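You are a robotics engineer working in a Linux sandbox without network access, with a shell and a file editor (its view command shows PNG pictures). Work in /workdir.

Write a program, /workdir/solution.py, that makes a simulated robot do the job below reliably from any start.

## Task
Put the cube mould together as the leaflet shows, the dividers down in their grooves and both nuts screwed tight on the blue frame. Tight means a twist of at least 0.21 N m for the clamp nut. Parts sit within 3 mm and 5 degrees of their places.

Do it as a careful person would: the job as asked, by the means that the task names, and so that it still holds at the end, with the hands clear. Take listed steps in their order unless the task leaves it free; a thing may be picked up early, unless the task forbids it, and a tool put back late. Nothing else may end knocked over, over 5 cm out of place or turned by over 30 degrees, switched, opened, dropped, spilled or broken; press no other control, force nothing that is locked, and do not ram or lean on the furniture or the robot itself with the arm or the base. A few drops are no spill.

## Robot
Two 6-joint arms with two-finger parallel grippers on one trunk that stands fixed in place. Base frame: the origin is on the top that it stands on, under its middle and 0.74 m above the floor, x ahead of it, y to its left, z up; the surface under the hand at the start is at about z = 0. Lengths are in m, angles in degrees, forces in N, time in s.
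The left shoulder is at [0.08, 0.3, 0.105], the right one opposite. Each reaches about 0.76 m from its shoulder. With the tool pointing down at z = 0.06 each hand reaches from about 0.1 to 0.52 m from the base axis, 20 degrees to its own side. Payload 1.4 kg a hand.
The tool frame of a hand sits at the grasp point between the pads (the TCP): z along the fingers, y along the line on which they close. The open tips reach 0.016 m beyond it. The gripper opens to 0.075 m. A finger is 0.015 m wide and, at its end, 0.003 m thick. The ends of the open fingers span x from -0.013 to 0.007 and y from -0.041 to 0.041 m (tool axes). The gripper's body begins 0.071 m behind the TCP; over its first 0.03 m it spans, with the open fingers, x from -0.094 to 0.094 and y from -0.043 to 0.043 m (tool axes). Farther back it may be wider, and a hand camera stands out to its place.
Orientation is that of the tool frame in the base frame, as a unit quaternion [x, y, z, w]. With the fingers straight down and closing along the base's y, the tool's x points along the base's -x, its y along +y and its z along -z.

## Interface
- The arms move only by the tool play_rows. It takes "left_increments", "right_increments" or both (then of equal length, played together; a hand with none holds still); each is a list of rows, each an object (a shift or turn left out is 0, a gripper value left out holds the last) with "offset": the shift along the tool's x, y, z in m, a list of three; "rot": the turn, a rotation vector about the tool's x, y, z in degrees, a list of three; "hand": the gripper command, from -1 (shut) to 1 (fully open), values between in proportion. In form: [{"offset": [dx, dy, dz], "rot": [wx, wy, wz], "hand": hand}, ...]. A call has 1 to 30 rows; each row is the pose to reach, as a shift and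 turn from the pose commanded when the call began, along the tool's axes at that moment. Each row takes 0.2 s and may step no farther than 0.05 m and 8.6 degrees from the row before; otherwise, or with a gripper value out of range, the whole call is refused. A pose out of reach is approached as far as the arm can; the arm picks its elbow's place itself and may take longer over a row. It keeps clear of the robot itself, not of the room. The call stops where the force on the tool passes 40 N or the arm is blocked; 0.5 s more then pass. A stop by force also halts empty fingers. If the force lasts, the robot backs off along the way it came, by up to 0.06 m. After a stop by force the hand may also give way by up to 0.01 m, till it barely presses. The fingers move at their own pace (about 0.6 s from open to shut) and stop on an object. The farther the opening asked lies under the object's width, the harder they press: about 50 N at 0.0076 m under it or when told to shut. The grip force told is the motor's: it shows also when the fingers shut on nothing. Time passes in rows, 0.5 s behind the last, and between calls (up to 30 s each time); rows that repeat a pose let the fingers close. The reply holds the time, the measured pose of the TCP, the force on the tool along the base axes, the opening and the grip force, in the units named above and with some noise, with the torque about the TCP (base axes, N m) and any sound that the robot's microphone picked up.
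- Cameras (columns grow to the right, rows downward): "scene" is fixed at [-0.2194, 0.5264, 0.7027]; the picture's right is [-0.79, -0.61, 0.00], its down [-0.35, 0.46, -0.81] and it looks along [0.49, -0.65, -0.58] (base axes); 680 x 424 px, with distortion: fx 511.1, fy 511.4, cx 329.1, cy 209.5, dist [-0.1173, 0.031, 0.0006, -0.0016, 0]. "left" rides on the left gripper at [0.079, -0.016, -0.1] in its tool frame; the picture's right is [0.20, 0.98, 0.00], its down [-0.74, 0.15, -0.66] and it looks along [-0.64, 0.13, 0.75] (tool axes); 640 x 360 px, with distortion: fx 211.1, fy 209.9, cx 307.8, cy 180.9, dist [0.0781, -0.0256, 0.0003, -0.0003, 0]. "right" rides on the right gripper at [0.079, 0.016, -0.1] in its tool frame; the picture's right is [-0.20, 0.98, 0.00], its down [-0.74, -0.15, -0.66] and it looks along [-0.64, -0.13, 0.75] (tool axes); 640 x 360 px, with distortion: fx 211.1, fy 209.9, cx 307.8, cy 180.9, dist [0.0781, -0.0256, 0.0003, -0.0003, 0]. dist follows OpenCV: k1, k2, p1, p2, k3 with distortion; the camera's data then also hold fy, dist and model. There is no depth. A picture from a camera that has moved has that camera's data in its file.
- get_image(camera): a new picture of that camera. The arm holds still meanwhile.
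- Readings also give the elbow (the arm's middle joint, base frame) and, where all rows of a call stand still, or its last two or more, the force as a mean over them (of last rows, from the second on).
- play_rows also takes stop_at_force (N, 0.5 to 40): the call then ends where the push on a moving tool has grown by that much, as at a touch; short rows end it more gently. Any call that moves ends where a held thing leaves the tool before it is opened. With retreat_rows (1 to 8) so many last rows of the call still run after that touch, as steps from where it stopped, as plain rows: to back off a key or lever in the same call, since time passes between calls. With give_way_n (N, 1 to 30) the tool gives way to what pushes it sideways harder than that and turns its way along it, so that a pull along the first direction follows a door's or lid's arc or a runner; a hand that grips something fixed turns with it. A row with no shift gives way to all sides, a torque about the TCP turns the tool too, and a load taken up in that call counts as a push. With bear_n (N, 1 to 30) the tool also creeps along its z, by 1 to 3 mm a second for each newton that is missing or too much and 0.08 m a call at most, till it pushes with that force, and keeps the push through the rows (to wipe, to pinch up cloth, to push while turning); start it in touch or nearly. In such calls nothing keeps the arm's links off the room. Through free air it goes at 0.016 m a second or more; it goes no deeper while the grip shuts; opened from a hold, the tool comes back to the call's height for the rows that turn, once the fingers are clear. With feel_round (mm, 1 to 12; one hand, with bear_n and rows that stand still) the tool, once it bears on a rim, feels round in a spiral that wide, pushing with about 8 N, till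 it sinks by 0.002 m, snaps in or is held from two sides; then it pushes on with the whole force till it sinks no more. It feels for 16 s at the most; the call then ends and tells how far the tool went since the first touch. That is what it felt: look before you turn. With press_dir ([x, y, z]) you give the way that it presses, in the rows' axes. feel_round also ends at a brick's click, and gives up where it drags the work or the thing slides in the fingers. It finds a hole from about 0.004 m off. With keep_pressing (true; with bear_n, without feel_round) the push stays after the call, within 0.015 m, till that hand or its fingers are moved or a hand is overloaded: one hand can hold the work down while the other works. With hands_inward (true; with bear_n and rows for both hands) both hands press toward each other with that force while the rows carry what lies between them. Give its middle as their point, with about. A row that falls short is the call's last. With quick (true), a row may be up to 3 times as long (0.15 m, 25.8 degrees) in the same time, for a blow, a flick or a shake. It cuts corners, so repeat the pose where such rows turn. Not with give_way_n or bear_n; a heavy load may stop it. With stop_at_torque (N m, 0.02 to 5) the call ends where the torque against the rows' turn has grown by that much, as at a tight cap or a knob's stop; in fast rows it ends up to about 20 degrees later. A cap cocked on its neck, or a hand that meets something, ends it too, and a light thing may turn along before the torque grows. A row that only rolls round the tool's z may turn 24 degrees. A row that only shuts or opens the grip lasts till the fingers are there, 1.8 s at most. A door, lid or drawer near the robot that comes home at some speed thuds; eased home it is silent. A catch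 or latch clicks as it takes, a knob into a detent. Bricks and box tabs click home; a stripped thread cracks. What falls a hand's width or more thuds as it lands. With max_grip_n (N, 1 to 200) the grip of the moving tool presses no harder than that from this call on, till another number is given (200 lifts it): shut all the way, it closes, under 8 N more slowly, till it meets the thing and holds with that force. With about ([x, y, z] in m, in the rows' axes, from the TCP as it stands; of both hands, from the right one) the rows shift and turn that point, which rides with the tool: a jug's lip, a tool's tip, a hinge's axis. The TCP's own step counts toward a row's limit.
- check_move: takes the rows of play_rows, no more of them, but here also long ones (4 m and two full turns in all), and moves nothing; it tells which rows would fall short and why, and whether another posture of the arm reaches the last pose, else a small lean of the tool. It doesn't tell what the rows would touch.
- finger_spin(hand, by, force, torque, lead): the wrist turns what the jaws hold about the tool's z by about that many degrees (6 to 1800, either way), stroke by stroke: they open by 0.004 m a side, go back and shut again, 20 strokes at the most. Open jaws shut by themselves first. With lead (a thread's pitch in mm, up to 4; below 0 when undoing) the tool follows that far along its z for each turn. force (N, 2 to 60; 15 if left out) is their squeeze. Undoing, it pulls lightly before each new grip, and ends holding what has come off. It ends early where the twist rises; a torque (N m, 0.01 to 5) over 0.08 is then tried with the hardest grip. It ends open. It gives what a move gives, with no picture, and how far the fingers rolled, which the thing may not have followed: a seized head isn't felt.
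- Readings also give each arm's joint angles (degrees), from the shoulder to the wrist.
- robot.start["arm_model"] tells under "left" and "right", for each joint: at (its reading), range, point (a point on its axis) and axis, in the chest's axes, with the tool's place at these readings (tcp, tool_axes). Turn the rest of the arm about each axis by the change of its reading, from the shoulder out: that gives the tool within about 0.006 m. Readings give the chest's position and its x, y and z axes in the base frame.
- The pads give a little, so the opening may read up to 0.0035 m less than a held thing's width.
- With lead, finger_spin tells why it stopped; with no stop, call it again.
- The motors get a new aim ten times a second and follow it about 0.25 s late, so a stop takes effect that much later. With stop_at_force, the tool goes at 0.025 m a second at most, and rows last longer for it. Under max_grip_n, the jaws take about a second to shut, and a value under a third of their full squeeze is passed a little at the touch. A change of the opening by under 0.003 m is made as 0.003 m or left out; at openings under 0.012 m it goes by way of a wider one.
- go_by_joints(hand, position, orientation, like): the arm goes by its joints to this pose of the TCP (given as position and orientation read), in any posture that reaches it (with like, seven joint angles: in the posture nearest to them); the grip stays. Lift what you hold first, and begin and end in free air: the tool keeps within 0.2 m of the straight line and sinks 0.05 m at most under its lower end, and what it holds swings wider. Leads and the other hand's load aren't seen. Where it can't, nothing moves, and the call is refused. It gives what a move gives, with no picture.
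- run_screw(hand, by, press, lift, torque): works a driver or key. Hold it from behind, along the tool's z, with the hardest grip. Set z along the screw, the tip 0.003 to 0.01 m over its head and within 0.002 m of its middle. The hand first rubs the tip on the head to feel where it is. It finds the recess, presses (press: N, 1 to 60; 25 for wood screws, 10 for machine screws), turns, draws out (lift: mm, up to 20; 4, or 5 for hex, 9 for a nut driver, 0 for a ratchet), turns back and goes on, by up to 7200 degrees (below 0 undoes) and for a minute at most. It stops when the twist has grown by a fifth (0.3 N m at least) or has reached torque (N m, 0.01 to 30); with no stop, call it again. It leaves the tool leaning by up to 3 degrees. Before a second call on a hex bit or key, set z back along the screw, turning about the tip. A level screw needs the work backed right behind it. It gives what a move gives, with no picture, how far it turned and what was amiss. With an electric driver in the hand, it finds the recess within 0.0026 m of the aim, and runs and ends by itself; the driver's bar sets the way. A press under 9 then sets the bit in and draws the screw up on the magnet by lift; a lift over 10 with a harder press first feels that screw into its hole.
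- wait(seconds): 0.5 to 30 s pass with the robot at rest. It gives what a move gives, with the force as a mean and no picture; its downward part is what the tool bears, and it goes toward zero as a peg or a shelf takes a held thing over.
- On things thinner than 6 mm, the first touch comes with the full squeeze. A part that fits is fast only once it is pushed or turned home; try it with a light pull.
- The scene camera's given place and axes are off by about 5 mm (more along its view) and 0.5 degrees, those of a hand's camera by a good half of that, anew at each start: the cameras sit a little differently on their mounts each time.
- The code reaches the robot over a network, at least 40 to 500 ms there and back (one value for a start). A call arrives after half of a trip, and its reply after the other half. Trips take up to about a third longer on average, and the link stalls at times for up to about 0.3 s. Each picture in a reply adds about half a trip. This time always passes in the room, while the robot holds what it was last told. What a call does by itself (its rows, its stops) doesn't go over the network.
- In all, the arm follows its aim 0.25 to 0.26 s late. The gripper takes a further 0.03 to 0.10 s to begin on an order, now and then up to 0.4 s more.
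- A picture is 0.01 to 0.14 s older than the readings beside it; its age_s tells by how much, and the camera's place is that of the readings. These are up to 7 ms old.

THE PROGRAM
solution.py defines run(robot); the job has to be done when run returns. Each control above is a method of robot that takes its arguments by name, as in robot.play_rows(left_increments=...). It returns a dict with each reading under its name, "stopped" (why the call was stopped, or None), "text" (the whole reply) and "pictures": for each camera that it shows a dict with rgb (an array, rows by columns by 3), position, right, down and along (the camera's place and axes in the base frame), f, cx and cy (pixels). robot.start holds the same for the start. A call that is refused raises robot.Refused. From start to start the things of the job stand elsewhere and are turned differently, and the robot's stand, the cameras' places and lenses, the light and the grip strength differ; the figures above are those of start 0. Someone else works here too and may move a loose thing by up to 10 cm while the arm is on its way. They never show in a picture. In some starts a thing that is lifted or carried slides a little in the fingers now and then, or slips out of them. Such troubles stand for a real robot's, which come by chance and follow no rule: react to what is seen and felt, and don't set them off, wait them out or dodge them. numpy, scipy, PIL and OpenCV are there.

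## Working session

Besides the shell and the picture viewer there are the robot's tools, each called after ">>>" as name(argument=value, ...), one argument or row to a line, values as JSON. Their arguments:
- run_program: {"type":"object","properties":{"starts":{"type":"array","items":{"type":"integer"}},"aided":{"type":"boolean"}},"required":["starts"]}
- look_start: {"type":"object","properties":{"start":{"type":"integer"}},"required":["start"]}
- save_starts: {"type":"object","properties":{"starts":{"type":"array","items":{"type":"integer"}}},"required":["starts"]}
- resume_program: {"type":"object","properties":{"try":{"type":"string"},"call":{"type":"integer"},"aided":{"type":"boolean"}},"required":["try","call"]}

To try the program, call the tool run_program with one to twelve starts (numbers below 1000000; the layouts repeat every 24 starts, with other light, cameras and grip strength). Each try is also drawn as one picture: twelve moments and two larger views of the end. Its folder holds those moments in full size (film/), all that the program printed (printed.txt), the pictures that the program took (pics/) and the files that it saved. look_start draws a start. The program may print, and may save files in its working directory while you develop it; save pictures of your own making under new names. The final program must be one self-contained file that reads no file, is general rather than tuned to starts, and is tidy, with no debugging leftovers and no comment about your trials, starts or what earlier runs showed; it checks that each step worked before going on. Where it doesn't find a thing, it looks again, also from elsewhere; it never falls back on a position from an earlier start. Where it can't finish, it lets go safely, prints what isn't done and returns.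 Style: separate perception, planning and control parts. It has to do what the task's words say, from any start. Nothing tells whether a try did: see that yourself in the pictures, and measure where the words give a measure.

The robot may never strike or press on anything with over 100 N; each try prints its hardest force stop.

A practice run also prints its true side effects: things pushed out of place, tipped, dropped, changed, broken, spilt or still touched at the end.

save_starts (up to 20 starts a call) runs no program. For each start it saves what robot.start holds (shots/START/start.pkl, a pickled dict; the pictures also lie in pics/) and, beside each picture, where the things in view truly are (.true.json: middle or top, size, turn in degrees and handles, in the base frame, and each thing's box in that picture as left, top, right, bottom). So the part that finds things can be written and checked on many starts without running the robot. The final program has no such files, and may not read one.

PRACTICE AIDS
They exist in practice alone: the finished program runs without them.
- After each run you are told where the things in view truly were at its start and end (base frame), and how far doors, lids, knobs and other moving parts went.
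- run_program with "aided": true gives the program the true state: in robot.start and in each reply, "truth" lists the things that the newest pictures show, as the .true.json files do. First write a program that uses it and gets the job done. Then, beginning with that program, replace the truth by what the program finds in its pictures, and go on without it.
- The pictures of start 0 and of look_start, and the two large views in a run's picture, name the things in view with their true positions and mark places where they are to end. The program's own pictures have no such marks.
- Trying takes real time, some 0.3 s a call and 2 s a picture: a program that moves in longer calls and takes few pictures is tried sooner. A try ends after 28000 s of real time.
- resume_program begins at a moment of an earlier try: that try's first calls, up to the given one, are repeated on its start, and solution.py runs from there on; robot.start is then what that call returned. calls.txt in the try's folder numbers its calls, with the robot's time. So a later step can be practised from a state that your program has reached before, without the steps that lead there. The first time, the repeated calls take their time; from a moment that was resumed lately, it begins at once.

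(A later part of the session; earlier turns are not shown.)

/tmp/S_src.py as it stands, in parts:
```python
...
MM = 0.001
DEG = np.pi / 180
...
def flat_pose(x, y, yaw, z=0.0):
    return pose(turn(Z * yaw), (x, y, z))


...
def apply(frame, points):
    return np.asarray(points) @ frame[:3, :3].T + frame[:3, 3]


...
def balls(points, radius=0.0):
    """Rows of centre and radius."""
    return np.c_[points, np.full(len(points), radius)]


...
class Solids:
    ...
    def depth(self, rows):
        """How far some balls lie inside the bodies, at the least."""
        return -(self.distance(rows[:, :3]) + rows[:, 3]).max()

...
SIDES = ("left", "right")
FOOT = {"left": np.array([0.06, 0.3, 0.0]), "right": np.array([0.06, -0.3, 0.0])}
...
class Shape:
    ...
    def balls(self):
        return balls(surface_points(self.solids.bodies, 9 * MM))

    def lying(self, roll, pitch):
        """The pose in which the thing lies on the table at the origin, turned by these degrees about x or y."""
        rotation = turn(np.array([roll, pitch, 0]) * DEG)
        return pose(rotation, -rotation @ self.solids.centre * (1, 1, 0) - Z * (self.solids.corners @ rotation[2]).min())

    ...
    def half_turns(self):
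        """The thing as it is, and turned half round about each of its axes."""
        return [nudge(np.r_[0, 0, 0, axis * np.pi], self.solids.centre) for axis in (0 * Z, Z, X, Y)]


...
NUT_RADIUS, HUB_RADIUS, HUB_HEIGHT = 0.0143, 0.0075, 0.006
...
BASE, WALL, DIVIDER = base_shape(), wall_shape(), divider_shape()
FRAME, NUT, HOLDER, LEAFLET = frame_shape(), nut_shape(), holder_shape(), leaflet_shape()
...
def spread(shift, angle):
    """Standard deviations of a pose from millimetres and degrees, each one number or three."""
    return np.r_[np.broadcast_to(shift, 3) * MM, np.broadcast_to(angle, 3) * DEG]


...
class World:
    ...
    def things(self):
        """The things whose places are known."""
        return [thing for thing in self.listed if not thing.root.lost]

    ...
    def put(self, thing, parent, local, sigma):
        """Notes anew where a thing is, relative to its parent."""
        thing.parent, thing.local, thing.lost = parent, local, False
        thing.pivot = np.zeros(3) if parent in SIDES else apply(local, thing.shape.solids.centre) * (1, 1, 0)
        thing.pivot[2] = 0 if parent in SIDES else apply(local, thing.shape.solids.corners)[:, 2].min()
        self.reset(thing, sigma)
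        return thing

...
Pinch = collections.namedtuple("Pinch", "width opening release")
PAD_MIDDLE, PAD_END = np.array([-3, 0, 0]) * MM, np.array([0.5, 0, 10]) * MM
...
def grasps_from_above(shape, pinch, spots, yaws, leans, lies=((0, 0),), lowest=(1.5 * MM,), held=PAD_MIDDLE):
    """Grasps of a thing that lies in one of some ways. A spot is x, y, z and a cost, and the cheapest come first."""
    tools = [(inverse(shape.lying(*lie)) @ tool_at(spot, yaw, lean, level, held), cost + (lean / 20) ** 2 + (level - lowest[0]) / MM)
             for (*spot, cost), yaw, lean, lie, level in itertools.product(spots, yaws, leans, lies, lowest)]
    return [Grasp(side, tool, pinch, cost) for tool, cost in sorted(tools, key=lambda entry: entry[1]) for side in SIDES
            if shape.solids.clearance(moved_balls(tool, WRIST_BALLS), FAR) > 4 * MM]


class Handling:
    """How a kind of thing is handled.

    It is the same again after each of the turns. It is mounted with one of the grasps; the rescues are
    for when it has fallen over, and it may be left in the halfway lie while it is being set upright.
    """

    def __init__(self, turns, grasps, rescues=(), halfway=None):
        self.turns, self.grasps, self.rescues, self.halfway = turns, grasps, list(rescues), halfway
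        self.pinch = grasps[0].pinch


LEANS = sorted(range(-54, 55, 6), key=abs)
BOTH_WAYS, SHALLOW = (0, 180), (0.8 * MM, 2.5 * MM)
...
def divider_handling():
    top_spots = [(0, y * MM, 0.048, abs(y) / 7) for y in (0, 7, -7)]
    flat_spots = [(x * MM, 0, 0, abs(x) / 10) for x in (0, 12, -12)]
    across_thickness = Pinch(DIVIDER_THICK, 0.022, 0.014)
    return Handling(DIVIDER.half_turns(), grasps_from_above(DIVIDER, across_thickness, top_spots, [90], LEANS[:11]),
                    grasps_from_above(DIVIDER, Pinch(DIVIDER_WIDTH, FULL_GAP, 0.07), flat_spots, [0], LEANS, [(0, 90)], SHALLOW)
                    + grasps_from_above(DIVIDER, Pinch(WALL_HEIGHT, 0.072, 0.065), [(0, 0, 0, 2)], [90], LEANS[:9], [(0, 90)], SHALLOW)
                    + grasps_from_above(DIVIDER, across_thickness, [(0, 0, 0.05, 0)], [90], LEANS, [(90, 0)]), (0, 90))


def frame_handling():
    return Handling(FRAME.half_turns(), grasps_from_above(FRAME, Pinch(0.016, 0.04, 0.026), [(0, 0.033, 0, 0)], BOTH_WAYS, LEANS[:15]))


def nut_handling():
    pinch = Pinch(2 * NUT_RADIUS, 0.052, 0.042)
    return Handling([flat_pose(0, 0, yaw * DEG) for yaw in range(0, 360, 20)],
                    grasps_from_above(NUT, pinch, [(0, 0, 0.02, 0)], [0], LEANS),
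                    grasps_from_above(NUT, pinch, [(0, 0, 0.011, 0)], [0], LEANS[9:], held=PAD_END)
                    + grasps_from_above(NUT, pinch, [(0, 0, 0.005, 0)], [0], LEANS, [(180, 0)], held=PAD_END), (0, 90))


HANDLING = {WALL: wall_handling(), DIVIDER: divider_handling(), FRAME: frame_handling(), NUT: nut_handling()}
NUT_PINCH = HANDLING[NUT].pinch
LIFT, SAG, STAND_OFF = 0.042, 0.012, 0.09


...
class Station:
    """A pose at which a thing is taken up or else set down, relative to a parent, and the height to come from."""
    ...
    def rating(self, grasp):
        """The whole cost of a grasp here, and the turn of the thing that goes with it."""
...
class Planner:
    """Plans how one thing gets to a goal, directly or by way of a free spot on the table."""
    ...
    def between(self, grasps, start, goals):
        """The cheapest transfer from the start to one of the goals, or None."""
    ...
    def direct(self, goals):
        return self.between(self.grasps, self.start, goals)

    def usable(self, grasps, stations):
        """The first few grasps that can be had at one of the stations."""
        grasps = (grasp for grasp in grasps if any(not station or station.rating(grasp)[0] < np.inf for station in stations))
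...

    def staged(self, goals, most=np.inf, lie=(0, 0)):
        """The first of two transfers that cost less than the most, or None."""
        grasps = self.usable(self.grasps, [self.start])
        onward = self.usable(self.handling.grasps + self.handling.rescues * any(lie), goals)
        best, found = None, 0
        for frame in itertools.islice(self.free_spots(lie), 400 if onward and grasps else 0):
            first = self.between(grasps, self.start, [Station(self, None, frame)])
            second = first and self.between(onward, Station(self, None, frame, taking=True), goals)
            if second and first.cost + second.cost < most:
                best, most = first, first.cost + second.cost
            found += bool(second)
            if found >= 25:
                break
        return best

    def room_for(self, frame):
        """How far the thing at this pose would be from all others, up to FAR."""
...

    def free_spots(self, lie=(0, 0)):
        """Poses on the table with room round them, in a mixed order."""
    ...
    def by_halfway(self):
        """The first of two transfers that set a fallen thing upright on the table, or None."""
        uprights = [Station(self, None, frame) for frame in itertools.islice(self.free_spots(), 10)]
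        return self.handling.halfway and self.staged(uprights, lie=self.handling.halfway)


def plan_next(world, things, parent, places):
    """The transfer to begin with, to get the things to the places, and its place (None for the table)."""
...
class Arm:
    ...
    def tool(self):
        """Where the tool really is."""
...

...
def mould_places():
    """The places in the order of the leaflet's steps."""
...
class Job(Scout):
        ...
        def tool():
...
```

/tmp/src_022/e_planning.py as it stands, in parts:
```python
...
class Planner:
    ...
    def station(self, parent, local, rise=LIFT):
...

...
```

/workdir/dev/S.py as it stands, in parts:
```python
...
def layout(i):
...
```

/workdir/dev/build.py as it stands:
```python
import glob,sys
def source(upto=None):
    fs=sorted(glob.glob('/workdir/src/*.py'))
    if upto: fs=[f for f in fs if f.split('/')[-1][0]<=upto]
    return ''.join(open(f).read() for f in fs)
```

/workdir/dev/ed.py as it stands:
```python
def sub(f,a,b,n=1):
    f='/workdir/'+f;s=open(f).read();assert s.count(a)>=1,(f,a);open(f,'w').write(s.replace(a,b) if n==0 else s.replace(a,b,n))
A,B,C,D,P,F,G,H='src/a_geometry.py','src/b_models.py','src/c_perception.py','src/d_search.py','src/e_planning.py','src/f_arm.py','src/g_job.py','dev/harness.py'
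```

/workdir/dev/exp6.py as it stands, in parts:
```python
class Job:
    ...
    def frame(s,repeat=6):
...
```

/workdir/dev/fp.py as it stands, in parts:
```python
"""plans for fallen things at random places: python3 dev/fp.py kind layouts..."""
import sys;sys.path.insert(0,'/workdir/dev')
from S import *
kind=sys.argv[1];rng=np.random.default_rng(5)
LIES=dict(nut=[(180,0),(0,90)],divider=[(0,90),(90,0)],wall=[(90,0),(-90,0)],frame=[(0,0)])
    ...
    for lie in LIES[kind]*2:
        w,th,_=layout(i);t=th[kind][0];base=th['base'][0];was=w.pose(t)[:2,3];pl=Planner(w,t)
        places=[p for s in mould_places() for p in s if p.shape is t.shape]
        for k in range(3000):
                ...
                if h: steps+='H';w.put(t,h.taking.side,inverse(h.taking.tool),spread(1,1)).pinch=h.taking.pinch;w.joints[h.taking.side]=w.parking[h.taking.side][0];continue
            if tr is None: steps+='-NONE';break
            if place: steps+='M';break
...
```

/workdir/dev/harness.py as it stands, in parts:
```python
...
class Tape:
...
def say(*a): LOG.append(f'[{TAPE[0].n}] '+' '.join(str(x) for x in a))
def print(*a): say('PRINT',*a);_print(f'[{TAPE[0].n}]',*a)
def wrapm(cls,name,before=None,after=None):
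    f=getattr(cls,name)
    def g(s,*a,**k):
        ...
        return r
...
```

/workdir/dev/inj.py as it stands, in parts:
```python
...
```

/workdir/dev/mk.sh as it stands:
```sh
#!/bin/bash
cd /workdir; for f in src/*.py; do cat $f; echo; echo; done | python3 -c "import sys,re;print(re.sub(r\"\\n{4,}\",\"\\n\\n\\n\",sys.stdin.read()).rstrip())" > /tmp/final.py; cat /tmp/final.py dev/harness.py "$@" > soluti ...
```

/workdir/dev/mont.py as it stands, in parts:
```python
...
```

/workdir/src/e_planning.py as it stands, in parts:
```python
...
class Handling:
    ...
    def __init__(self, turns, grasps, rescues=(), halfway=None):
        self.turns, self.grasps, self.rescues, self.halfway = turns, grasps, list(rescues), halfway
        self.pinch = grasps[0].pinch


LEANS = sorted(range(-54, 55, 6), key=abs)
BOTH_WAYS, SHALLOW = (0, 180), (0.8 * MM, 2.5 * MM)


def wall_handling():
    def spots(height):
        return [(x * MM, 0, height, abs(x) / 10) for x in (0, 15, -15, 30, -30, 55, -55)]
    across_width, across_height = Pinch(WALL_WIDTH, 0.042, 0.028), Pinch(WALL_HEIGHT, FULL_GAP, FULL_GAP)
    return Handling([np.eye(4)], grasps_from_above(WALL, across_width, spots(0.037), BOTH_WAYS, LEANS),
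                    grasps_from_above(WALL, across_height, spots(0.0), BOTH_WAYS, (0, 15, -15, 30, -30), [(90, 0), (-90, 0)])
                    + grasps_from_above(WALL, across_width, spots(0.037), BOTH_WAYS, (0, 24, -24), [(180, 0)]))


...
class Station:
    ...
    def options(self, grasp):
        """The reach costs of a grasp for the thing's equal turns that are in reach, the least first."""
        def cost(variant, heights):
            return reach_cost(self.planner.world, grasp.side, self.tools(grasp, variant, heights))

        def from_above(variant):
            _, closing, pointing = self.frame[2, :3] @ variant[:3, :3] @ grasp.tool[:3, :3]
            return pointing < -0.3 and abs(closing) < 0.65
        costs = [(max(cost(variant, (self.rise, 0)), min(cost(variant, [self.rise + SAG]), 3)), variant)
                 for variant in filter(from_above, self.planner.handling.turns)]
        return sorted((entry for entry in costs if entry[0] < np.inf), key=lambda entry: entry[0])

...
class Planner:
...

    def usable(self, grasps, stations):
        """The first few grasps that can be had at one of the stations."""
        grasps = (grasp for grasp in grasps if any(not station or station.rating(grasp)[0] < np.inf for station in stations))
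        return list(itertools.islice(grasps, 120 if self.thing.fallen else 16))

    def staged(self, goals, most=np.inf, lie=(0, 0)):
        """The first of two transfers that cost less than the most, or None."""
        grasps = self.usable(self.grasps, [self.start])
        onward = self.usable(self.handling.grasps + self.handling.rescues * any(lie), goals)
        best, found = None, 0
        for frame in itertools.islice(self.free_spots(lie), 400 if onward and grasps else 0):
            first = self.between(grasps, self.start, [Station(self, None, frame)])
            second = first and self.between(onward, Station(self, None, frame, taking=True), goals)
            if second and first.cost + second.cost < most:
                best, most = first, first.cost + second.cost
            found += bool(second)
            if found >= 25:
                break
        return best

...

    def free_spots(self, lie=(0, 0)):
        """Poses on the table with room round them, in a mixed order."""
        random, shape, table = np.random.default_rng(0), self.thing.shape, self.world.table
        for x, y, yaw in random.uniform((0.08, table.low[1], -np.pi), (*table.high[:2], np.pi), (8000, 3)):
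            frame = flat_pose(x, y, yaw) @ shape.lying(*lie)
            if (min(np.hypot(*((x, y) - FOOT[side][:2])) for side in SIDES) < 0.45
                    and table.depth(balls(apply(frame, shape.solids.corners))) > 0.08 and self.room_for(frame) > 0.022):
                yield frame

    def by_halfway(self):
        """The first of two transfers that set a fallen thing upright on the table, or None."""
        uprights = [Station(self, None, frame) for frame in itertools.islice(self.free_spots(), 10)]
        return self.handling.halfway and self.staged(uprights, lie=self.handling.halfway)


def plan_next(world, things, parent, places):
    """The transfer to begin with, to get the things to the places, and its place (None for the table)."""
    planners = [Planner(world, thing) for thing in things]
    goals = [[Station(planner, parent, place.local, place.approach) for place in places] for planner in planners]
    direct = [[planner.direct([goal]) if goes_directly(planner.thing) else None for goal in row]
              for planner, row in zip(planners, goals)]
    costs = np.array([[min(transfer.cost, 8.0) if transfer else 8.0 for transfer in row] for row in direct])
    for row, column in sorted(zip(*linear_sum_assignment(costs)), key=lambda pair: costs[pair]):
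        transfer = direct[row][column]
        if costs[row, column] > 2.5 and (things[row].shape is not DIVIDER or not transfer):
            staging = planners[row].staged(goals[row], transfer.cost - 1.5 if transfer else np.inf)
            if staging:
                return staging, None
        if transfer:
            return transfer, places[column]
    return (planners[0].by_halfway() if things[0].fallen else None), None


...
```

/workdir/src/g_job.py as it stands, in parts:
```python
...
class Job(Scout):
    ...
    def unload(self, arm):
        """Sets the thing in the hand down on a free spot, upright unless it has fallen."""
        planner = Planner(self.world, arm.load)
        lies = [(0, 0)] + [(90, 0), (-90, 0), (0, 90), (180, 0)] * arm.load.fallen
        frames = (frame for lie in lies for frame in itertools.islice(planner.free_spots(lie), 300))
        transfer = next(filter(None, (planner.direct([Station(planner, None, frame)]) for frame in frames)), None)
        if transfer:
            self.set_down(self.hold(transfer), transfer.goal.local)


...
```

```bash
cd /workdir; sed -i 's/w,th,_=layout(i);t=th/w,th,_=layout(i);w.covariance*=0.002;t=th/' dev/fp.py; export OMP_NUM_THREADS=1; (timeout 400 python3 dev/fp.py nut 0 1 2 3 4 5 6 7 8 9 10 11 > /tmp/m0.txt 2>&1 & timeout 400 python3 dev/fp.py divider 0 1 2 3 4 5 6 7 8 9 10 11 > /tmp/m1.txt 2>&1; wait); cat /tmp/m0.txt /tmp/m1.txt
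```

```text
0 huM:52s uM:4s huM:51s -NONE(0 0.30,-0.10 r8):4s
1 huM:38s huM:22s huM:41s uM:4s
2 huM:45s huM:25s huM:42s uM:4s
0 uM:30s M:1s hM:23s M:1s
1 M:1s -NONE(90 0.23,-0.40 r15):10s uM:23s -NONE(90 0.19,-0.33 r40):9s
2 hM:32s M:1s hM:27s -NONE(90 0.28,0.11 r1):15s
3 hM:10s M:1s hM:8s M:1s
4 uM:11s M:1s M:2s M:1s
5 M:1s M:1s M:1s -NONE(90 0.22,-0.34 r40):8s
6 M:2s M:1s M:1s M:1s
7 M:1s M:1s M:1s -NONE(90 0.21,-0.21 r3):6s
8 M:1s M:1s M:1s M:1s
9 hM:31s M:1s M:1s -NONE(90 0.26,-0.17 r1):9s
10 M:2s M:1s hM:34s M:1s
11 M:1s -NONE(90 0.22,-0.27 r28):6s hM:11s M:1s
```

```bash
cd /workdir; cat > /tmp/e4.py <<'EOF'
import sys;sys.path.insert(0,'/workdir/dev')
from ed import *
sub(P,'''    for when it has fallen over, and it may be left in the halfway lie while it is being set upright.''','''    for when it has fallen over, and it may be left in one of the halfway lies while it is being set upright.''')
sub(P,'''rescues=(), halfway=None):
        self.turns, self.grasps, self.rescues, self.halfway = turns, grasps, list(rescues), halfway''','''rescues, halfway=()):
        self.turns, self.grasps, self.rescues, self.halfway = turns, grasps, rescues, halfway''')
sub(P,'''[90], LEANS, [(90, 0)]), (0, 90))''','''[90], LEANS, [(90, 0)]), [(0, 90), (90, 0)])''')
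s=open('/workdir/'+P).read()
a=s.index('def frame_handling');b=s.index('HANDLING = {')
s=s[:a]+'''def frame_handling():
    def rail_grasps(*xs):
        return grasps_from_above(FRAME, Pinch(0.016, 0.04, 0.026), [(x * MM, 0.033, 0, abs(x) / 10) for x in xs], BOTH_WAYS, LEANS[:15])
    return Handling(FRAME.half_turns(), rail_grasps(0), rail_grasps(25, -25, 50, -50))


def nut_handling():
    wide, narrow = Pinch(2 * NUT_RADIUS, 0.052, 0.042), Pinch(2 * NUT_RADIUS, 0.038, 0.038)
    rescues = [grasp for pinch, cost in ((wide, 0), (narrow, 2)) for height, lie in ((0.011, (0, 0)), (0.005, (180, 0)))
               for grasp in grasps_from_above(NUT, pinch, [(0, 0, height, cost)], [0], LEANS, [lie], held=PAD_END)]
    rescues += grasps_from_above(NUT, narrow, [(0.003, 0, NUT_RADIUS, 2)], BOTH_WAYS, LEANS[:5], [(0, 90)], held=PAD_END)
    return Handling([flat_pose(0, 0, yaw * DEG) for yaw in range(0, 360, 20)],
                    grasps_from_above(NUT, wide, [(0, 0, 0.02, 0)], [0], LEANS), rescues, [(0, 90)])


'''+s[b:]
open('/workdir/'+P,'w').write(s)
sub(P,'''        return self.handling.halfway and self.staged(uprights, lie=self.handling.halfway)''','''        return next(filter(None, (self.staged(uprights, lie=lie) for lie in self.handling.halfway)), None)''')
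sub(P,'''            if found >= 25:''','''            if found >= (8 if self.thing.fallen else 25):''')
sub('dev/fp.py','''pl=Planner(w,t)
''','''MP=mould_places()
        if kind!='wall':
            for p,u in zip(MP[0],th['wall']): w.put(u,base,p.local,spread(.3,.3))
        if kind=='nut':
            for p,u in zip(MP[1]+MP[2],th['divider']+th['frame']): w.put(u,base,p.local,spread(.3,.3))
        pl=Planner(w,t)
''')
EOF
python3 /tmp/e4.py; python3 - <<'EOF'
import sys;sys.path.insert(0,'/workdir/dev')
from S import *
print(apply(NUT.lying(0,90),[(0,0,0.011)]))
EOF
export OMP_NUM_THREADS=1; (timeout 560 python3 dev/fp.py nut 0 1 2 3 4 5 6 7 8 9 10 11 > /tmp/m0.txt 2>&1 & timeout 560 python3 dev/fp.py divider 0 1 2 3 4 5 6 7 8 9 10 11 > /tmp/m1.txt 2>&1; wait); cat /tmp/m0.txt /tmp/m1.txt
```

```text
[[0.003  0.     0.0146]]
0 huM:26s uM:2s huM:26s huM:20s
1 huM:25s huM:19s huM:23s uM:2s
2 huM:43s huM:19s huM:47s uM:2s
3 huM:25s huM:18s huM:23s uM:3s
4 huM:31s huM:18s huM:32s uM:3s
5 huM:32s uM:3s huM:31s uM:2s
```

```bash
cd /workdir; export OMP_NUM_THREADS=1; cat > /tmp/p.py <<'EOF'
import sys;sys.path.insert(0,'/workdir/dev')
from S import *
import cProfile,pstats
w,th,_=layout(0);w.covariance*=0.002;t=th['divider'][0];base=th['base'][0];MP=mould_places()
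for p,u in zip(MP[0],th['wall']): w.put(u,base,p.local,spread(.3,.3))
w.put(t,None,flat_pose(0.30,-0.40,1)@DIVIDER.lying(0,90),spread(1.5,2));t.fallen=True
print(len(HANDLING[DIVIDER].grasps),len(HANDLING[DIVIDER].rescues),len(HANDLING[NUT].rescues),len(HANDLING[WALL].rescues))
st=Planner.staged
def staged(s,g,most=np.inf,lie=(0,0)):
    t0=time.process_time();r=st(s,g,most,lie);print('staged',lie,len(g),r and r.cost,time.process_time()-t0,flush=True);return r
Planner.staged=staged
pr=cProfile.Profile();pr.enable();t0=time.process_time()
tr,pl=plan_next(w,[t],base,MP[1]);pr.disable();print(tr and tr.cost,pl,time.process_time()-t0)
pstats.Stats(pr).sort_stats('cumtime').print_stats(14)
EOF
timeout 500 python3 /tmp/p.py | cut -c1-130
```

```text
66 302 172 364
staged (0, 0) 4 8.2892160492642 4.461131008000001
8.2892160492642 None 7.21442362
         2559927 function calls (2554977 primitive calls) in 7.227 seconds

   Ordered by: cumulative time
   List reduced from 236 to 14 due to restriction <14>

   ncalls  tottime  percall  cumtime  percall filename:lineno(function)
        1    0.000    0.000    7.229    7.229 /tmp/S_src.py:1646(plan_next)
       31    0.013    0.000    6.308    0.203 /tmp/S_src.py:1593(between)
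     1079    0.019    0.000    5.398    0.005 /tmp/S_src.py:1560(rating)
27201/22551    0.021    0.000    5.217    0.000 {built-in method builtins.min}
      775    0.003    0.000    5.180    0.007 /tmp/S_src.py:1528(crowding_cost)
     3100    0.014    0.000    5.174    0.002 /tmp/S_src.py:1530(<genexpr>)
     2325    0.270    0.000    4.784    0.002 /tmp/S_src.py:1305(clearance)
      753    0.007    0.000    4.556    0.006 /tmp/S_src.py:1574(__init__)
        1    0.000    0.000    4.463    4.463 /tmp/p.py:9(staged)
        1    0.001    0.001    4.462    4.462 /tmp/S_src.py:1611(staged)
        4    0.000    0.000    2.765    0.691 /tmp/S_src.py:1603(direct)
    19677    0.664    0.000    1.843    0.000 /tmp/S_src.py:193(clearance)
     6964    0.018    0.000    1.739    0.000 /tmp/S_src.py:1557(bound)
     3517    0.030    0.000    1.721    0.000 /tmp/S_src.py:1545(options)
```

```bash
cd /workdir; export OMP_NUM_THREADS=1; cat >> dev/fp.py <<'EOF'
EOF
sed -i 's/^kind=sys.argv\[1\]/st=Planner.staged\ndef staged(s,g,most=np.inf,lie=(0,0)):\n    t0=time.process_time();r=st(s,g,most,lie)\n    if os.environ.get("V"): print("  staged",lie,len(g),r and (round(r.cost,1),r.grasp.pinch.width,r.goal.local[:2,3].round(2)),round(time.process_time()-t0),flush=True)\n    return r\nPlanner.staged=staged\nkind=sys.argv[1]/' dev/fp.py; (V=1 timeout 200 python3 dev/fp.py divider 0 > /tmp/m0.txt 2>&1 & V=1 timeout 200 python3 dev/fp.py divider 1 > /tmp/m1.txt 2>&1; wait); cat /tmp/m0.txt /tmp/m1.txt
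```

```text
  staged (0, 0) 4 None 38
  staged (0, 90) 10 (0.0, 0.057, array([ 0.14, -0.05])) 8
  staged (0, 0) 4 None 60
  staged (0, 90) 10 (0.0, 0.057, array([ 0.14, -0.05])) 5
  staged (0, 0) 4 None 38
  staged (0, 90) 10 (0.0, 0.057, array([ 0.14, -0.05])) 5
  staged (0, 0) 4 None 12
  staged (0, 90) 10 (np.float64(2.4), 0.05, array([ 0.14, -0.06])) 7
  staged (0, 0) 4 None 70
  staged (0, 90) 10 (0.0, 0.057, array([0.11, 0.12])) 7
  staged (0, 0) 4 (4.4, 0.057, array([ 0.16, -0.04])) 3
  staged (0, 0) 4 (5.8, 0.006, array([0.33, 0.04])) 1
  staged (0, 0) 4 (5.6, 0.057, array([ 0.45, -0.23])) 4
  staged (0, 0) 4 (np.float64(4.4), 0.006, array([ 0.43, -0.49])) 1
1 hhuM:106s uM:2s uM:5s uM:1s
```

```bash
cd /workdir; cat > /tmp/e5.py <<'EOF'
import sys;sys.path.insert(0,'/workdir/dev')
from ed import *
sub(P,'''    def by_halfway(self):
''','''    def set_aside(self, lie=(0, 0)):
        """A cheap transfer to any free spot, or None."""
        grasps = self.usable(self.grasps, [self.start])
        transfers = (self.between(grasps, self.start, [Station(self, None, frame)]) for frame in self.free_spots(lie))
        return min(itertools.islice(filter(None, transfers), 8), key=lambda transfer: transfer.cost, default=None)

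    def by_halfway(self):
''')
sub(P,'''        for frame in itertools.islice(self.free_spots(lie), 400 if onward and grasps else 0):''','''        for frame in self.free_spots(lie) if onward and grasps else []:''')
s=open('/workdir/'+P).read()
a=s.index('    def free_spots(self');b=s.index('    def set_aside(')
s=s[:a]+'''    def free_spots(self, lie=(0, 0)):
        """Some hundred poses on the table with room round them, in a mixed order."""
        shape, table = self.thing.shape, self.world.table
        spots = np.random.default_rng(0).uniform((0.08, table.low[1], -np.pi), (*table.high[:2], np.pi), (8000, 3))
        frames = (flat_pose(x, y, yaw) @ shape.lying(*lie) for x, y, yaw in spots
                  if min(np.hypot(*((x, y) - FOOT[side][:2])) for side in SIDES) < 0.45)
        return itertools.islice((frame for frame in frames if table.depth(balls(apply(frame, shape.solids.corners))) > 0.08
                                 and self.room_for(frame) > 0.022), 400)

'''+s[b:]
open('/workdir/'+P,'w').write(s)
sub(P,'''    return (planners[0].by_halfway() if things[0].fallen else None), None''','''    return ((planners[0].set_aside() or planners[0].by_halfway()) if things[0].fallen else None), None''')
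sub(G,'''        frames = (frame for lie in lies for frame in itertools.islice(planner.free_spots(lie), 300))
        transfer = next(filter(None, (planner.direct([Station(planner, None, frame)]) for frame in frames)), None)
''','''        transfer = next(filter(None, map(planner.set_aside, lies)), None)
''')
EOF
python3 /tmp/e5.py; export OMP_NUM_THREADS=1; (timeout 560 python3 dev/fp.py wall 0 1 2 3 4 5 6 7 8 9 10 11 > /tmp/m0.txt 2>&1 & timeout 560 python3 dev/fp.py divider 0 2 3 4 5 6 7 8 9 10 11 > /tmp/m1.txt 2>&1; wait); cat /tmp/m0.txt /tmp/m1.txt
```

```text
0 HuM:18s HuM:16s HuM:21s HuM:17s
1 HuM:14s HuM:19s HuM:16s HuM:21s
2 -NONE(90 0.76,0.29 r40):2s -NONE(-90 0.59,0.19 r5):2s -NONE(90 0.66,0.25 r6):2s -NONE(-90 0.67,0.27 r10):2s
3 HuM:19s HuM:18s HuM:14s HuM:15s
4 HuM:25s HuM:22s HuM:23s HuM:19s
5 HuM:16s HuM:25s HuM:19s HuM:17s
6 HuM:15s HuM:17s HuM:15s HuM:16s
7 HuM:22s HuM:21s HuM:17s HuM:19s
```

```bash
cd /workdir; export OMP_NUM_THREADS=1; sed -i 's/(0, 15, -15, 30, -30), \[(90, 0), (-90, 0)\]/LEANS[::5][:1] + [15, -15, 30, -30, 42, -42], [(90, 0), (-90, 0)]/;s/LEANS\[::5\]\[:1\] + \[15, -15, 30, -30, 42, -42\]/(0, 15, -15, 30, -30, 42, -42)/' src/e_planning.py; sed -i "s/            if tr is None: steps/            if os.environ.get('V'): print(n,tr and (tr.grasp.side,tr.grasp.pinch.width,tr.goal.local[:3,3].round(2),tr.goal.local[2,2]),time.process_time()-t0,flush=True)\n            if tr is None: steps/" dev/fp.py; V=1 timeout 420 python3 dev/fp.py divider 0; python3 - <<'EOF'
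import sys;sys.path.insert(0,'/workdir/dev')
from S import *
w,th,_=layout(0);w.covariance*=0.002;t=th['divider'][0];base=th['base'][0];MP=mould_places()
for p,u in zip(MP[0],th['wall']): w.put(u,base,p.local,spread(.3,.3))
w.put(t,None,flat_pose(0.30,-0.40,1)@DIVIDER.lying(0,90),spread(1.5,2));t.fallen=True
pl=Planner(w,t);G=[Station(pl,base,p.local,p.approach) for p in MP[1]]
print([(g.side,round(g.cost,1)) for g in pl.usable(pl.handling.grasps,G)][:10])
EOF
```

```text
  staged (0, 0) 4 None 28
  staged (0, 90) 10 (0.0, 0.057, array([ 0.14, -0.05])) 6
0 ('right', 0.057, array([ 0.14, -0.05,  0.  ]), np.float64(6.123233995736766e-17)) 61.45317119
  staged (0, 0) 4 None 46
  staged (0, 90) 10 (0.0, 0.057, array([ 0.14, -0.05])) 5
1 ('left', 0.057, array([ 0.14, -0.05,  0.  ]), np.float64(6.123233995736766e-17)) 160.779979148
  staged (0, 0) 4 None 48
  staged (0, 90) 10 (0.0, 0.057, array([ 0.14, -0.05])) 6
2 ('left', 0.057, array([ 0.14, -0.05,  0.  ]), np.float64(6.123233995736766e-17)) 260.877048987
  staged (0, 0) 4 None 44
  staged (0, 90) 10 (0.0, 0.057, array([ 0.14, -0.05])) 5
3 ('left', 0.057, array([ 0.14, -0.05,  0.  ]), np.float64(6.123233995736766e-17)) 350.68127143400005
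  staged (0, 0) 4 None 45
[('right', 0.0), ('right', 0.1), ('right', 0.1), ('right', 0.4), ('right', 0.4), ('right', 0.8), ('right', 1.0), ('right', 1.0), ('right', 1.1), ('right', 1.1)]
```

```bash
cd /workdir; cat > /tmp/e6.py <<'EOF'
import sys;sys.path.insert(0,'/workdir/dev')
from ed import *
sub(P,'''
        def from_above(variant):
            _, closing, pointing = self.frame[2, :3] @ variant[:3, :3] @ grasp.tool[:3, :3]
            return pointing < -0.3 and abs(closing) < 0.65
''','')
sub(P,'''filter(from_above, self.planner.handling.turns)]''','''self.planner.handling.turns_from_above(self.frame, grasp)]''')
sub(P,'''        self.pinch = grasps[0].pinch

''','''        self.pinch = grasps[0].pinch

    def turns_from_above(self, frame, grasp):
        """The turns of a thing at this pose with which the grasp comes from above."""
        _, closing, pointing = (frame[2, :3] @ np.array(self.turns)[:, :3, :3] @ grasp.tool[:3, :3]).T
        return list(itertools.compress(self.turns, (pointing < -0.45) & (np.abs(closing) < 0.65)))

''')
sub(P,'''    def usable(self, grasps, stations):
        """The first few grasps that can be had at one of the stations."""
        grasps = (grasp for grasp in grasps if any(not station or station.rating(grasp)[0] < np.inf for station in stations))
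''','''    def usable(self, grasps, stations, lie=None):
        """The first few grasps that can be had at one of the stations, and in a lie on the table if one is given."""
        grasps = (grasp for grasp in grasps if (not lie or self.handling.turns_from_above(self.thing.shape.lying(*lie), grasp))
                  and any(not station or station.rating(grasp)[0] < np.inf for station in stations))
''')
sub(P,'''        grasps = self.usable(self.grasps, [self.start])
        onward = self.usable(self.handling.grasps + self.handling.rescues * any(lie), goals)''','''        grasps = self.usable(self.grasps, [self.start], lie)
        onward = self.usable(self.handling.grasps + self.handling.rescues * any(lie), goals, lie)''')
sub(P,'''        grasps = self.usable(self.grasps, [self.start])
        transfers''','''        grasps = self.usable(self.grasps, [self.start], lie)
        transfers''')
EOF
python3 /tmp/e6.py; export OMP_NUM_THREADS=1; (timeout 560 python3 dev/fp.py nut 6 7 8 9 10 11 12 13 14 > /tmp/m0.txt 2>&1 & timeout 560 python3 dev/fp.py divider 0 2 3 4 5 6 7 8 9 10 11 > /tmp/m1.txt 2>&1; wait); cat /tmp/m0.txt /tmp/m1.txt
```

```text
6 huM:25s huM:13s huM:22s uM:2s
7 huM:20s huM:13s huM:22s huM:14s
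8 huM:21s huM:54s huM:21s uM:3s
9 huM:24s huM:15s huM:25s uM:2s
10 huM:19s huM:66s huM:20s huM:12s
11 huM:17s huM:11s huM:37s uM:2s
12 huM:17s huM:13s huM:15s huM:12s
0 huM:31s huM:10s huM:12s huM:10s
2 huM:8s uM:2s huM:12s huM:16s
3 huM:8s huM:12s huM:7s uM:1s
4 huM:7s uM:1s uM:4s uM:1s
5 huM:53s uM:1s uM:6s huM:7s
6 huM:20s uM:2s huM:14s uM:1s
7 huM:18s uM:1s uM:4s huM:5s
8 uM:3s uM:3s uM:4s uM:3s
9 huM:10s uM:2s huM:35s huM:6s
10 uM:5s uM:2s huM:9s uM:1s
11 huM:15s huM:6s huM:10s uM:1s
```

```bash
cd /workdir; python3 - <<'EOF'
import sys;sys.path.insert(0,'/workdir/dev')
from ed import *
sub(H,'''def print(*a): say('PRINT',*a);_print(f'[{TAPE[0].n}]',*a)''','''def print(*a):
    say('PRINT',*a)
    if not str(a[0]).startswith(('Trouble','INJECT')): _print(f'[{TAPE[0].n}]',str(a[0])[:700 if 'File' in str(a[0]) else 90])''')
EOF
dev/mk.sh dev/inj.py; export OMP_NUM_THREADS=1
```

```text
(no output)
```

>>> run_program(
  starts=[120,121,122,124,125,126,127,128,129,130],
  aided=true,
)

```text
start 120: the program ran to its end; ended at 1701 s after 631 calls; force stops 0; side effects: none; picture: runs/026_start120/film.png
truly, at the start (base frame, m): mould base middle [0.215, -0.244, 0.047], turned -106.0 degrees; grooved wall middle [0.313, 0.184, 0.025], turned 15.0 degrees; grooved wall middle [0.232, 0.069, 0.025], turned -7.0 degrees; mould divider middle [0.281, -0.502, 0.035], turned -126.0 degrees; mould divider middle [0.255, -0.537, 0.035], turned -126.0 degrees; mould divider middle [0.23, -0.573, 0.035], turned -126.0 degrees; mould divider middle [0.204, -0.608, 0.035], turned -126.0 degrees; filling frame middle [0.415, -0.386, 0.006], turned -100.0 degrees; clamp nut middle [0.405, 0.025, 0.008], turned -39.0 degrees; clamp nut middle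 [0.4, -0.168, 0.008], turned 137.0 degrees; leaflet middle [0.598, -0.259, 0.133], turned -91.0 degrees; divider holder middle [0.242, -0.555, 0.011], turned -126.0 degrees
truly, at the end (base frame, m): mould base middle [0.215, -0.244, 0.047], turned -106.0 degrees; grooved wall middle [0.183, -0.235, 0.037], turned 74.0 degrees; grooved wall middle [0.247, -0.254, 0.037], turned -106.0 degrees; mould divider middle [0.192, -0.326, 0.037], turned -106.0 degrees; mould divider middle [0.207, -0.272, 0.037], turned 74.0 degrees; mould divider middle [0.238, -0.164, 0.037], turned -106.0 degrees; mould divider middle [0.223, -0.218, 0.037], turned -106.0 degrees; filling frame middle [0.214, -0.244, 0.068], turned 74.0 degrees; clamp nut middle [0.405, 0.025, 0.008], turned -39.0 degrees; clamp nut middle [0.267, -0.147, 0.082], turned 113.0 degrees; divider holder middle [0.247, -0.548, 0.011], turned -127.0 degrees
[630] Giving up: a nut is not to be seen
[631] Not done: a nut is not in its place; a nut is not in its place

start 121: the program ran to its end; ended at 1174 s after 578 calls; force stops 0; side effects: none; picture: runs/026_start121/film.png
truly, at the start (base frame, m): mould base middle [0.333, -0.265, 0.047], turned 133.0 degrees; grooved wall middle [0.503, 0.125, 0.025], turned -15.0 degrees; grooved wall middle [0.138, 0.014, 0.025], turned -99.0 degrees; mould divider middle [0.178, -0.46, 0.035], turned -67.0 degrees; mould divider middle [0.195, -0.5, 0.035], turned -67.0 degrees; mould divider middle [0.213, -0.541, 0.035], turned -67.0 degrees; mould divider middle [0.23, -0.581, 0.035], turned -67.0 degrees; filling frame middle [0.377, -0.597, 0.006], turned -72.0 degrees; clamp nut middle [0.451, -0.045, 0.008], turned -11.0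 degrees; clamp nut middle [0.341, -0.022, 0.008], turned 24.0 degrees; leaflet middle [0.604, -0.25, 0.133], turned -90.0 degrees; divider holder middle [0.204, -0.52, 0.011], turned -67.0 degrees
truly, at the end (base frame, m): mould base middle [0.333, -0.265, 0.047], turned 133.0 degrees; grooved wall middle [0.358, -0.242, 0.037], turned -47.0 degrees; grooved wall middle [0.309, -0.287, 0.037], turned 133.0 degrees; mould divider middle [0.315, -0.244, 0.037], turned -48.0 degrees; mould divider middle [0.353, -0.285, 0.037], turned -48.0 degrees; mould divider middle [0.391, -0.327, 0.037], turned -47.0 degrees; filling frame middle [0.334, -0.264, 0.068], turned -47.0 degrees; clamp nut middle [0.252, -0.177, 0.09], turned 102.0 degrees; clamp nut middle [0.415, -0.353, 0.09], turned -47.0 degrees; divider holder middle [0.204, -0.52, 0.011], turned -67.0 degrees
[578] Not done: a nut is not tight; a nut is not tight

start 122: the program ran to its end; ended at 1160 s after 504 calls; force stops 0; side effects: none; picture: runs/026_start122/film.png
truly, at the start (base frame, m): mould base middle [0.395, 0.221, 0.047], turned 22.0 degrees; grooved wall middle [0.707, 0.228, 0.025], turned 153.0 degrees; grooved wall middle [0.495, 0.543, 0.025], turned -175.0 degrees; mould divider middle [0.219, 0.097, 0.035], turned -132.0 degrees; mould divider middle [0.19, 0.064, 0.035], turned -132.0 degrees; mould divider middle [0.16, 0.031, 0.035], turned -132.0 degrees; mould divider middle [0.131, -0.001, 0.035], turned -132.0 degrees; filling frame middle [0.202, -0.123, 0.006], turned -135.0 degrees; clamp nut middle [0.33, 0.384, 0.008], turned 43.0 degrees; clamp nut middle [0.586, 0.324, 0.008], turned 46.0 degrees; leaflet middle [0.535, -0.027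, 0.133], turned -138.0 degrees; divider holder middle [0.175, 0.048, 0.011], turned -132.0 degrees
truly, at the end (base frame, m): mould base middle [0.395, 0.221, 0.047], turned 22.0 degrees; grooved wall middle [0.408, 0.19, 0.037], turned -158.0 degrees; grooved wall middle [0.383, 0.252, 0.037], turned 22.0 degrees; mould divider middle [0.473, 0.252, 0.037], turned -158.0 degrees; mould divider middle [0.422, 0.231, 0.037], turned -158.0 degrees; mould divider middle [0.37, 0.21, 0.037], turned -158.0 degrees; mould divider middle [0.317, 0.19, 0.037], turned -158.0 degrees; filling frame middle [0.395, 0.222, 0.068], turned 22.0 degrees; clamp nut middle [0.284, 0.177, 0.09], turned 85.0 degrees; clamp nut middle [0.507, 0.266, 0.09], turned 167.0 degrees
[504] Not done: a nut is not tight; a nut is not tight

start 124: the program ran to its end; ended at 1240 s after 433 calls; force stops 0; side effects: none; picture: runs/026_start124/film.png
truly, at the start (base frame, m): mould base middle [0.238, -0.1, 0.047], turned 157.0 degrees; grooved wall middle [0.351, 0.144, 0.025], turned -119.0 degrees; grooved wall middle [0.229, 0.213, 0.025], turned 104.0 degrees; mould divider middle [0.256, -0.283, 0.035], turned -81.0 degrees; mould divider middle [0.263, -0.326, 0.035], turned -81.0 degrees; mould divider middle [0.27, -0.37, 0.035], turned -81.0 degrees; mould divider middle [0.276, -0.413, 0.035], turned -81.0 degrees; filling frame middle [0.42, -0.514, 0.006], turned -176.0 degrees; clamp nut middle [0.091, 0.128, 0.008], turned 178.0 degrees; divider holder middle [0.266, -0.348, 0.011], turned -81.0 degrees; leaflet middle [0.546, -0.078, 0.133], turned -93.0 degrees
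truly, at the end (base frame, m): mould base middle [0.238, -0.1, 0.047], turned 157.0 degrees; grooved wall middle [0.251, -0.07, 0.037], turned -23.0 degrees; grooved wall middle [0.225, -0.13, 0.037], turned 157.0 degrees; mould divider middle [0.256, -0.283, 0.035], turned -81.0 degrees; mould divider middle [0.263, -0.326, 0.035], turned -81.0 degrees; mould divider middle [0.24, -0.087, 0.04], turned 61.0 degrees; mould divider middle [0.276, -0.413, 0.035], turned -81.0 degrees; filling frame middle [0.42, -0.514, 0.006], turned -176.0 degrees; clamp nut middle [0.52, 0.211, 0.008], turned 15.0 degrees; clamp nut middle [0.091, 0.128, 0.008], turned 178.0 degrees; divider holder middle [0.266, -0.348, 0.011], turned -81.0 degrees
[432] Giving up: no way was found to bring a divider to its place
[433] Not done: a divider is not in its place; a divider is not in its place; a divider is not i

start 125: the program ran to its end; ended at 1155 s after 524 calls; force stops 0; side effects: none; picture: runs/026_start125/film.png
truly, at the start (base frame, m): mould base middle [0.311, -0.266, 0.047], turned 131.0 degrees; grooved wall middle [0.488, 0.106, 0.025], turned 170.0 degrees; grooved wall middle [0.127, 0.086, 0.025], turned 86.0 degrees; mould divider middle [0.196, -0.483, 0.035], turned -124.0 degrees; mould divider middle [0.172, -0.519, 0.035], turned -124.0 degrees; mould divider middle [0.147, -0.556, 0.035], turned -124.0 degrees; mould divider middle [0.123, -0.593, 0.035], turned -124.0 degrees; filling frame middle [0.465, -0.593, 0.006], turned 26.0 degrees; clamp nut middle [0.287, -0.021, 0.008], turned 34.0 degrees; clamp nut middle [0.269, -0.081, 0.008], turned -156.0 degrees; leaflet middle [0.567, -0.242, 0.133], turned -90.0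 degrees; divider holder middle [0.16, -0.538, 0.011], turned -124.0 degrees
truly, at the end (base frame, m): mould base middle [0.311, -0.266, 0.047], turned 131.0 degrees; grooved wall middle [0.286, -0.288, 0.037], turned 131.0 degrees; grooved wall middle [0.336, -0.245, 0.037], turned -49.0 degrees; mould divider middle [0.33, -0.288, 0.037], turned -49.0 degrees; mould divider middle [0.293, -0.245, 0.037], turned -49.0 degrees; mould divider middle [0.366, -0.33, 0.037], turned -49.0 degrees; mould divider middle [0.257, -0.202, 0.037], turned -49.0 degrees; filling frame middle [0.311, -0.266, 0.068], turned -49.0 degrees; clamp nut middle [0.39, -0.357, 0.09], turned 125.0 degrees; clamp nut middle [0.233, -0.175, 0.09], turned 59.0 degrees; divider holder middle [0.16, -0.537, 0.011], turned -124.0 degrees
[524] Not done: a nut is not tight; a nut is not tight

start 126: the program ran to its end; ended at 830 s after 449 calls; force stops 0; side effects: none; picture: runs/026_start126/film.png
truly, at the start (base frame, m): mould base middle [0.255, -0.07, 0.047], turned -76.0 degrees; grooved wall middle [0.405, 0.237, 0.025], turned 169.0 degrees; grooved wall middle [0.231, 0.258, 0.025], turned -88.0 degrees; mould divider middle [0.231, -0.303, 0.035], turned -113.0 degrees; mould divider middle [0.213, -0.343, 0.035], turned -113.0 degrees; mould divider middle [0.196, -0.384, 0.035], turned -113.0 degrees; mould divider middle [0.179, -0.424, 0.035], turned -113.0 degrees; filling frame middle [0.504, -0.424, 0.006], turned -143.0 degrees; clamp nut middle [0.156, 0.138, 0.008], turned -92.0 degrees; clamp nut middle [0.387, -0.049, 0.008], turned -168.0 degrees; divider holder middle [0.205, -0.364, 0.011], turned -113.0 degrees; leaflet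 middle [0.605, -0.058, 0.133], turned -89.0 degrees
truly, at the end (base frame, m): mould base middle [0.255, -0.07, 0.047], turned -76.0 degrees; grooved wall middle [0.223, -0.078, 0.037], turned 105.0 degrees; grooved wall middle [0.287, -0.061, 0.037], turned -75.0 degrees; mould divider middle [0.248, -0.042, 0.037], turned -76.0 degrees; mould divider middle [0.276, -0.151, 0.037], turned -75.0 degrees; mould divider middle [0.262, -0.096, 0.037], turned -76.0 degrees; filling frame middle [0.255, -0.07, 0.068], turned -75.0 degrees; clamp nut middle [0.225, 0.047, 0.09], turned 92.0 degrees; clamp nut middle [0.285, -0.186, 0.09], turned -31.0 degrees; divider holder middle [0.204, -0.363, 0.011], turned -113.0 degrees
[449] Not done: a nut is not tight; a nut is not tight

start 127: the program ran to its end; ended at 901 s after 467 calls; force stops 0; side effects: none; picture: runs/026_start127/film.png
truly, at the start (base frame, m): mould base middle [0.304, -0.065, 0.047], turned -95.0 degrees; grooved wall middle [0.232, 0.256, 0.025], turned 85.0 degrees; grooved wall middle [0.44, 0.267, 0.025], turned -4.0 degrees; mould divider middle [0.232, -0.255, 0.035], turned -103.0 degrees; mould divider middle [0.222, -0.298, 0.035], turned -103.0 degrees; mould divider middle [0.212, -0.341, 0.035], turned -103.0 degrees; mould divider middle [0.202, -0.384, 0.035], turned -103.0 degrees; filling frame middle [0.374, -0.45, 0.006], turned -92.0 degrees; clamp nut middle [0.409, -0.094, 0.008], turned 112.0 degrees; clamp nut middle [0.091, 0.116, 0.008], turned 162.0 degrees; divider holder middle [0.217, -0.32, 0.011], turned -103.0 degrees; leaflet middle [0.601, -0.037, 0.133], turned -93.0 degrees
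truly, at the end (base frame, m): mould base middle [0.305, -0.062, 0.047], turned -96.0 degrees; grooved wall middle [0.272, -0.058, 0.037], turned 84.0 degrees; grooved wall middle [0.338, -0.065, 0.037], turned -96.0 degrees; mould divider middle [0.308, -0.034, 0.037], turned -96.0 degrees; mould divider middle [0.296, -0.145, 0.037], turned -96.0 degrees; mould divider middle [0.301, -0.09, 0.037], turned -96.0 degrees; filling frame middle [0.305, -0.062, 0.068], turned 84.0 degrees; clamp nut middle [0.292, -0.181, 0.09], turned 66.0 degrees; clamp nut middle [0.317, 0.058, 0.09], turned 6.0 degrees; divider holder middle [0.217, -0.32, 0.011], turned -103.0 degrees
[467] Not done: a nut is not tight; a nut is not tight

start 128: the program ran to its end; ended at 1221 s after 520 calls; force stops 0; side effects: none; picture: runs/026_start128/film.png
truly, at the start (base frame, m): mould base middle [0.242, 0.115, 0.047], turned 160.0 degrees; grooved wall middle [0.449, 0.169, 0.025], turned 97.0 degrees; grooved wall middle [0.253, 0.383, 0.025], turned 4.0 degrees; mould divider middle [0.26, -0.171, 0.035], turned -90.0 degrees; mould divider middle [0.261, -0.215, 0.035], turned -90.0 degrees; mould divider middle [0.261, -0.259, 0.035], turned -90.0 degrees; mould divider middle [0.261, -0.303, 0.035], turned -90.0 degrees; filling frame middle [0.456, -0.366, 0.006], turned 138.0 degrees; clamp nut middle [0.506, 0.409, 0.008], turned 156.0 degrees; clamp nut middle [0.361, 0.312, 0.008], turned 3.0 degrees; divider holder middle [0.261, -0.237, 0.011], turned -90.0 degrees; leaflet middle [0.601, 0.147, 0.133], turned -88.0 degrees
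truly, at the end (base frame, m): mould base middle [0.242, 0.115, 0.047], turned 160.0 degrees; grooved wall middle [0.231, 0.084, 0.037], turned 160.0 degrees; grooved wall middle [0.254, 0.146, 0.037], turned -20.0 degrees; mould divider middle [0.216, 0.124, 0.037], turned -20.0 degrees; mould divider middle [0.268, 0.105, 0.037], turned 160.0 degrees; mould divider middle [0.321, 0.085, 0.037], turned -20.0 degrees; filling frame middle [0.242, 0.115, 0.068], turned 160.0 degrees; clamp nut middle [0.13, 0.156, 0.09], turned 160.0 degrees; clamp nut middle [0.355, 0.073, 0.09], turned 82.0 degrees; divider holder middle [0.261, -0.237, 0.011], turned -90.0 degrees
[520] Not done: a nut is not tight; a nut is not tight

start 129: the program ran to its end; ended at 848 s after 406 calls; force stops 0; side effects: none; picture: runs/026_start129/film.png
truly, at the start (base frame, m): mould base middle [0.239, -0.02, 0.047], turned 83.0 degrees; grooved wall middle [0.369, 0.382, 0.025], turned 113.0 degrees; grooved wall middle [0.109, 0.064, 0.025], turned 95.0 degrees; mould divider middle [0.231, -0.216, 0.035], turned -73.0 degrees; mould divider middle [0.243, -0.258, 0.035], turned -73.0 degrees; mould divider middle [0.256, -0.301, 0.035], turned -73.0 degrees; mould divider middle [0.268, -0.343, 0.035], turned -73.0 degrees; filling frame middle [0.458, -0.369, 0.006], turned -71.0 degrees; clamp nut middle [0.233, 0.213, 0.008], turned -41.0 degrees; clamp nut middle [0.403, 0.089, 0.008], turned -95.0 degrees; divider holder middle [0.249, -0.279, 0.011], turned -73.0 degrees; leaflet middle [0.559, 0.001, 0.133], turned -90.0 degrees
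truly, at the end (base frame, m): mould base middle [0.239, -0.02, 0.047], turned 83.0 degrees; grooved wall middle [0.272, -0.025, 0.037], turned -97.0 degrees; grooved wall middle [0.207, -0.016, 0.037], turned 83.0 degrees; mould divider middle [0.236, -0.048, 0.037], turned -97.0 degrees; mould divider middle [0.242, 0.007, 0.037], turned -97.0 degrees; mould divider middle [0.229, -0.104, 0.037], turned -97.0 degrees; filling frame middle [0.24, -0.021, 0.068], turned 83.0 degrees; clamp nut middle [0.225, -0.14, 0.09], turned -118.0 degrees; clamp nut middle [0.254, 0.099, 0.09], turned 75.0 degrees; divider holder middle [0.249, -0.279, 0.011], turned -73.0 degrees
[406] Not done: a nut is not tight; a nut is not tight

start 130: the program ran to its end; ended at 4966 s after 2467 calls; force stops 0; side effects: none; picture: runs/026_start130/film.png
truly, at the start (base frame, m): mould base middle [0.295, -0.058, 0.047], turned 72.0 degrees; grooved wall middle [0.42, 0.206, 0.025], turned 89.0 degrees; grooved wall middle [0.217, 0.229, 0.025], turned -106.0 degrees; mould divider middle [0.264, -0.302, 0.035], turned -95.0 degrees; mould divider middle [0.26, -0.346, 0.035], turned -95.0 degrees; mould divider middle [0.257, -0.39, 0.035], turned -95.0 degrees; mould divider middle [0.253, -0.433, 0.035], turned -95.0 degrees; filling frame middle [0.468, -0.38, 0.006], turned -3.0 degrees; clamp nut middle [0.309, 0.149, 0.008], turned 120.0 degrees; clamp nut middle [0.546, 0.235, 0.008], turned 31.0 degrees; divider holder middle [0.259, -0.368, 0.011], turned -95.0 degrees; leaflet middle [0.572, -0.098, 0.133], turned -92.0 degrees
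truly, at the end (base frame, m): mould base middle [0.301, -0.044, 0.047], turned 71.0 degrees; grooved wall middle [0.27, -0.033, 0.037], turned 72.0 degrees; grooved wall middle [0.333, -0.054, 0.037], turned -109.0 degrees; mould divider middle [0.421, -0.089, 0.025], turned -24.0 degrees; mould divider middle [0.327, 0.036, 0.037], turned -109.0 degrees; mould divider middle [0.257, -0.39, 0.035], turned -95.0 degrees; mould divider middle [0.253, -0.433, 0.035], turned -95.0 degrees; filling frame middle [0.468, -0.38, 0.006], turned -3.0 degrees; clamp nut middle [0.309, 0.149, 0.008], turned 120.0 degrees; clamp nut middle [0.546, 0.235, 0.008], turned 31.0 degrees; divider holder middle [0.259, -0.368, 0.011], turned -95.0 degrees
[2466] Giving up: the divider does not go into its place
[2467] Not done: a divider is not in its place; a divider is not in its place; a divider is not i
```

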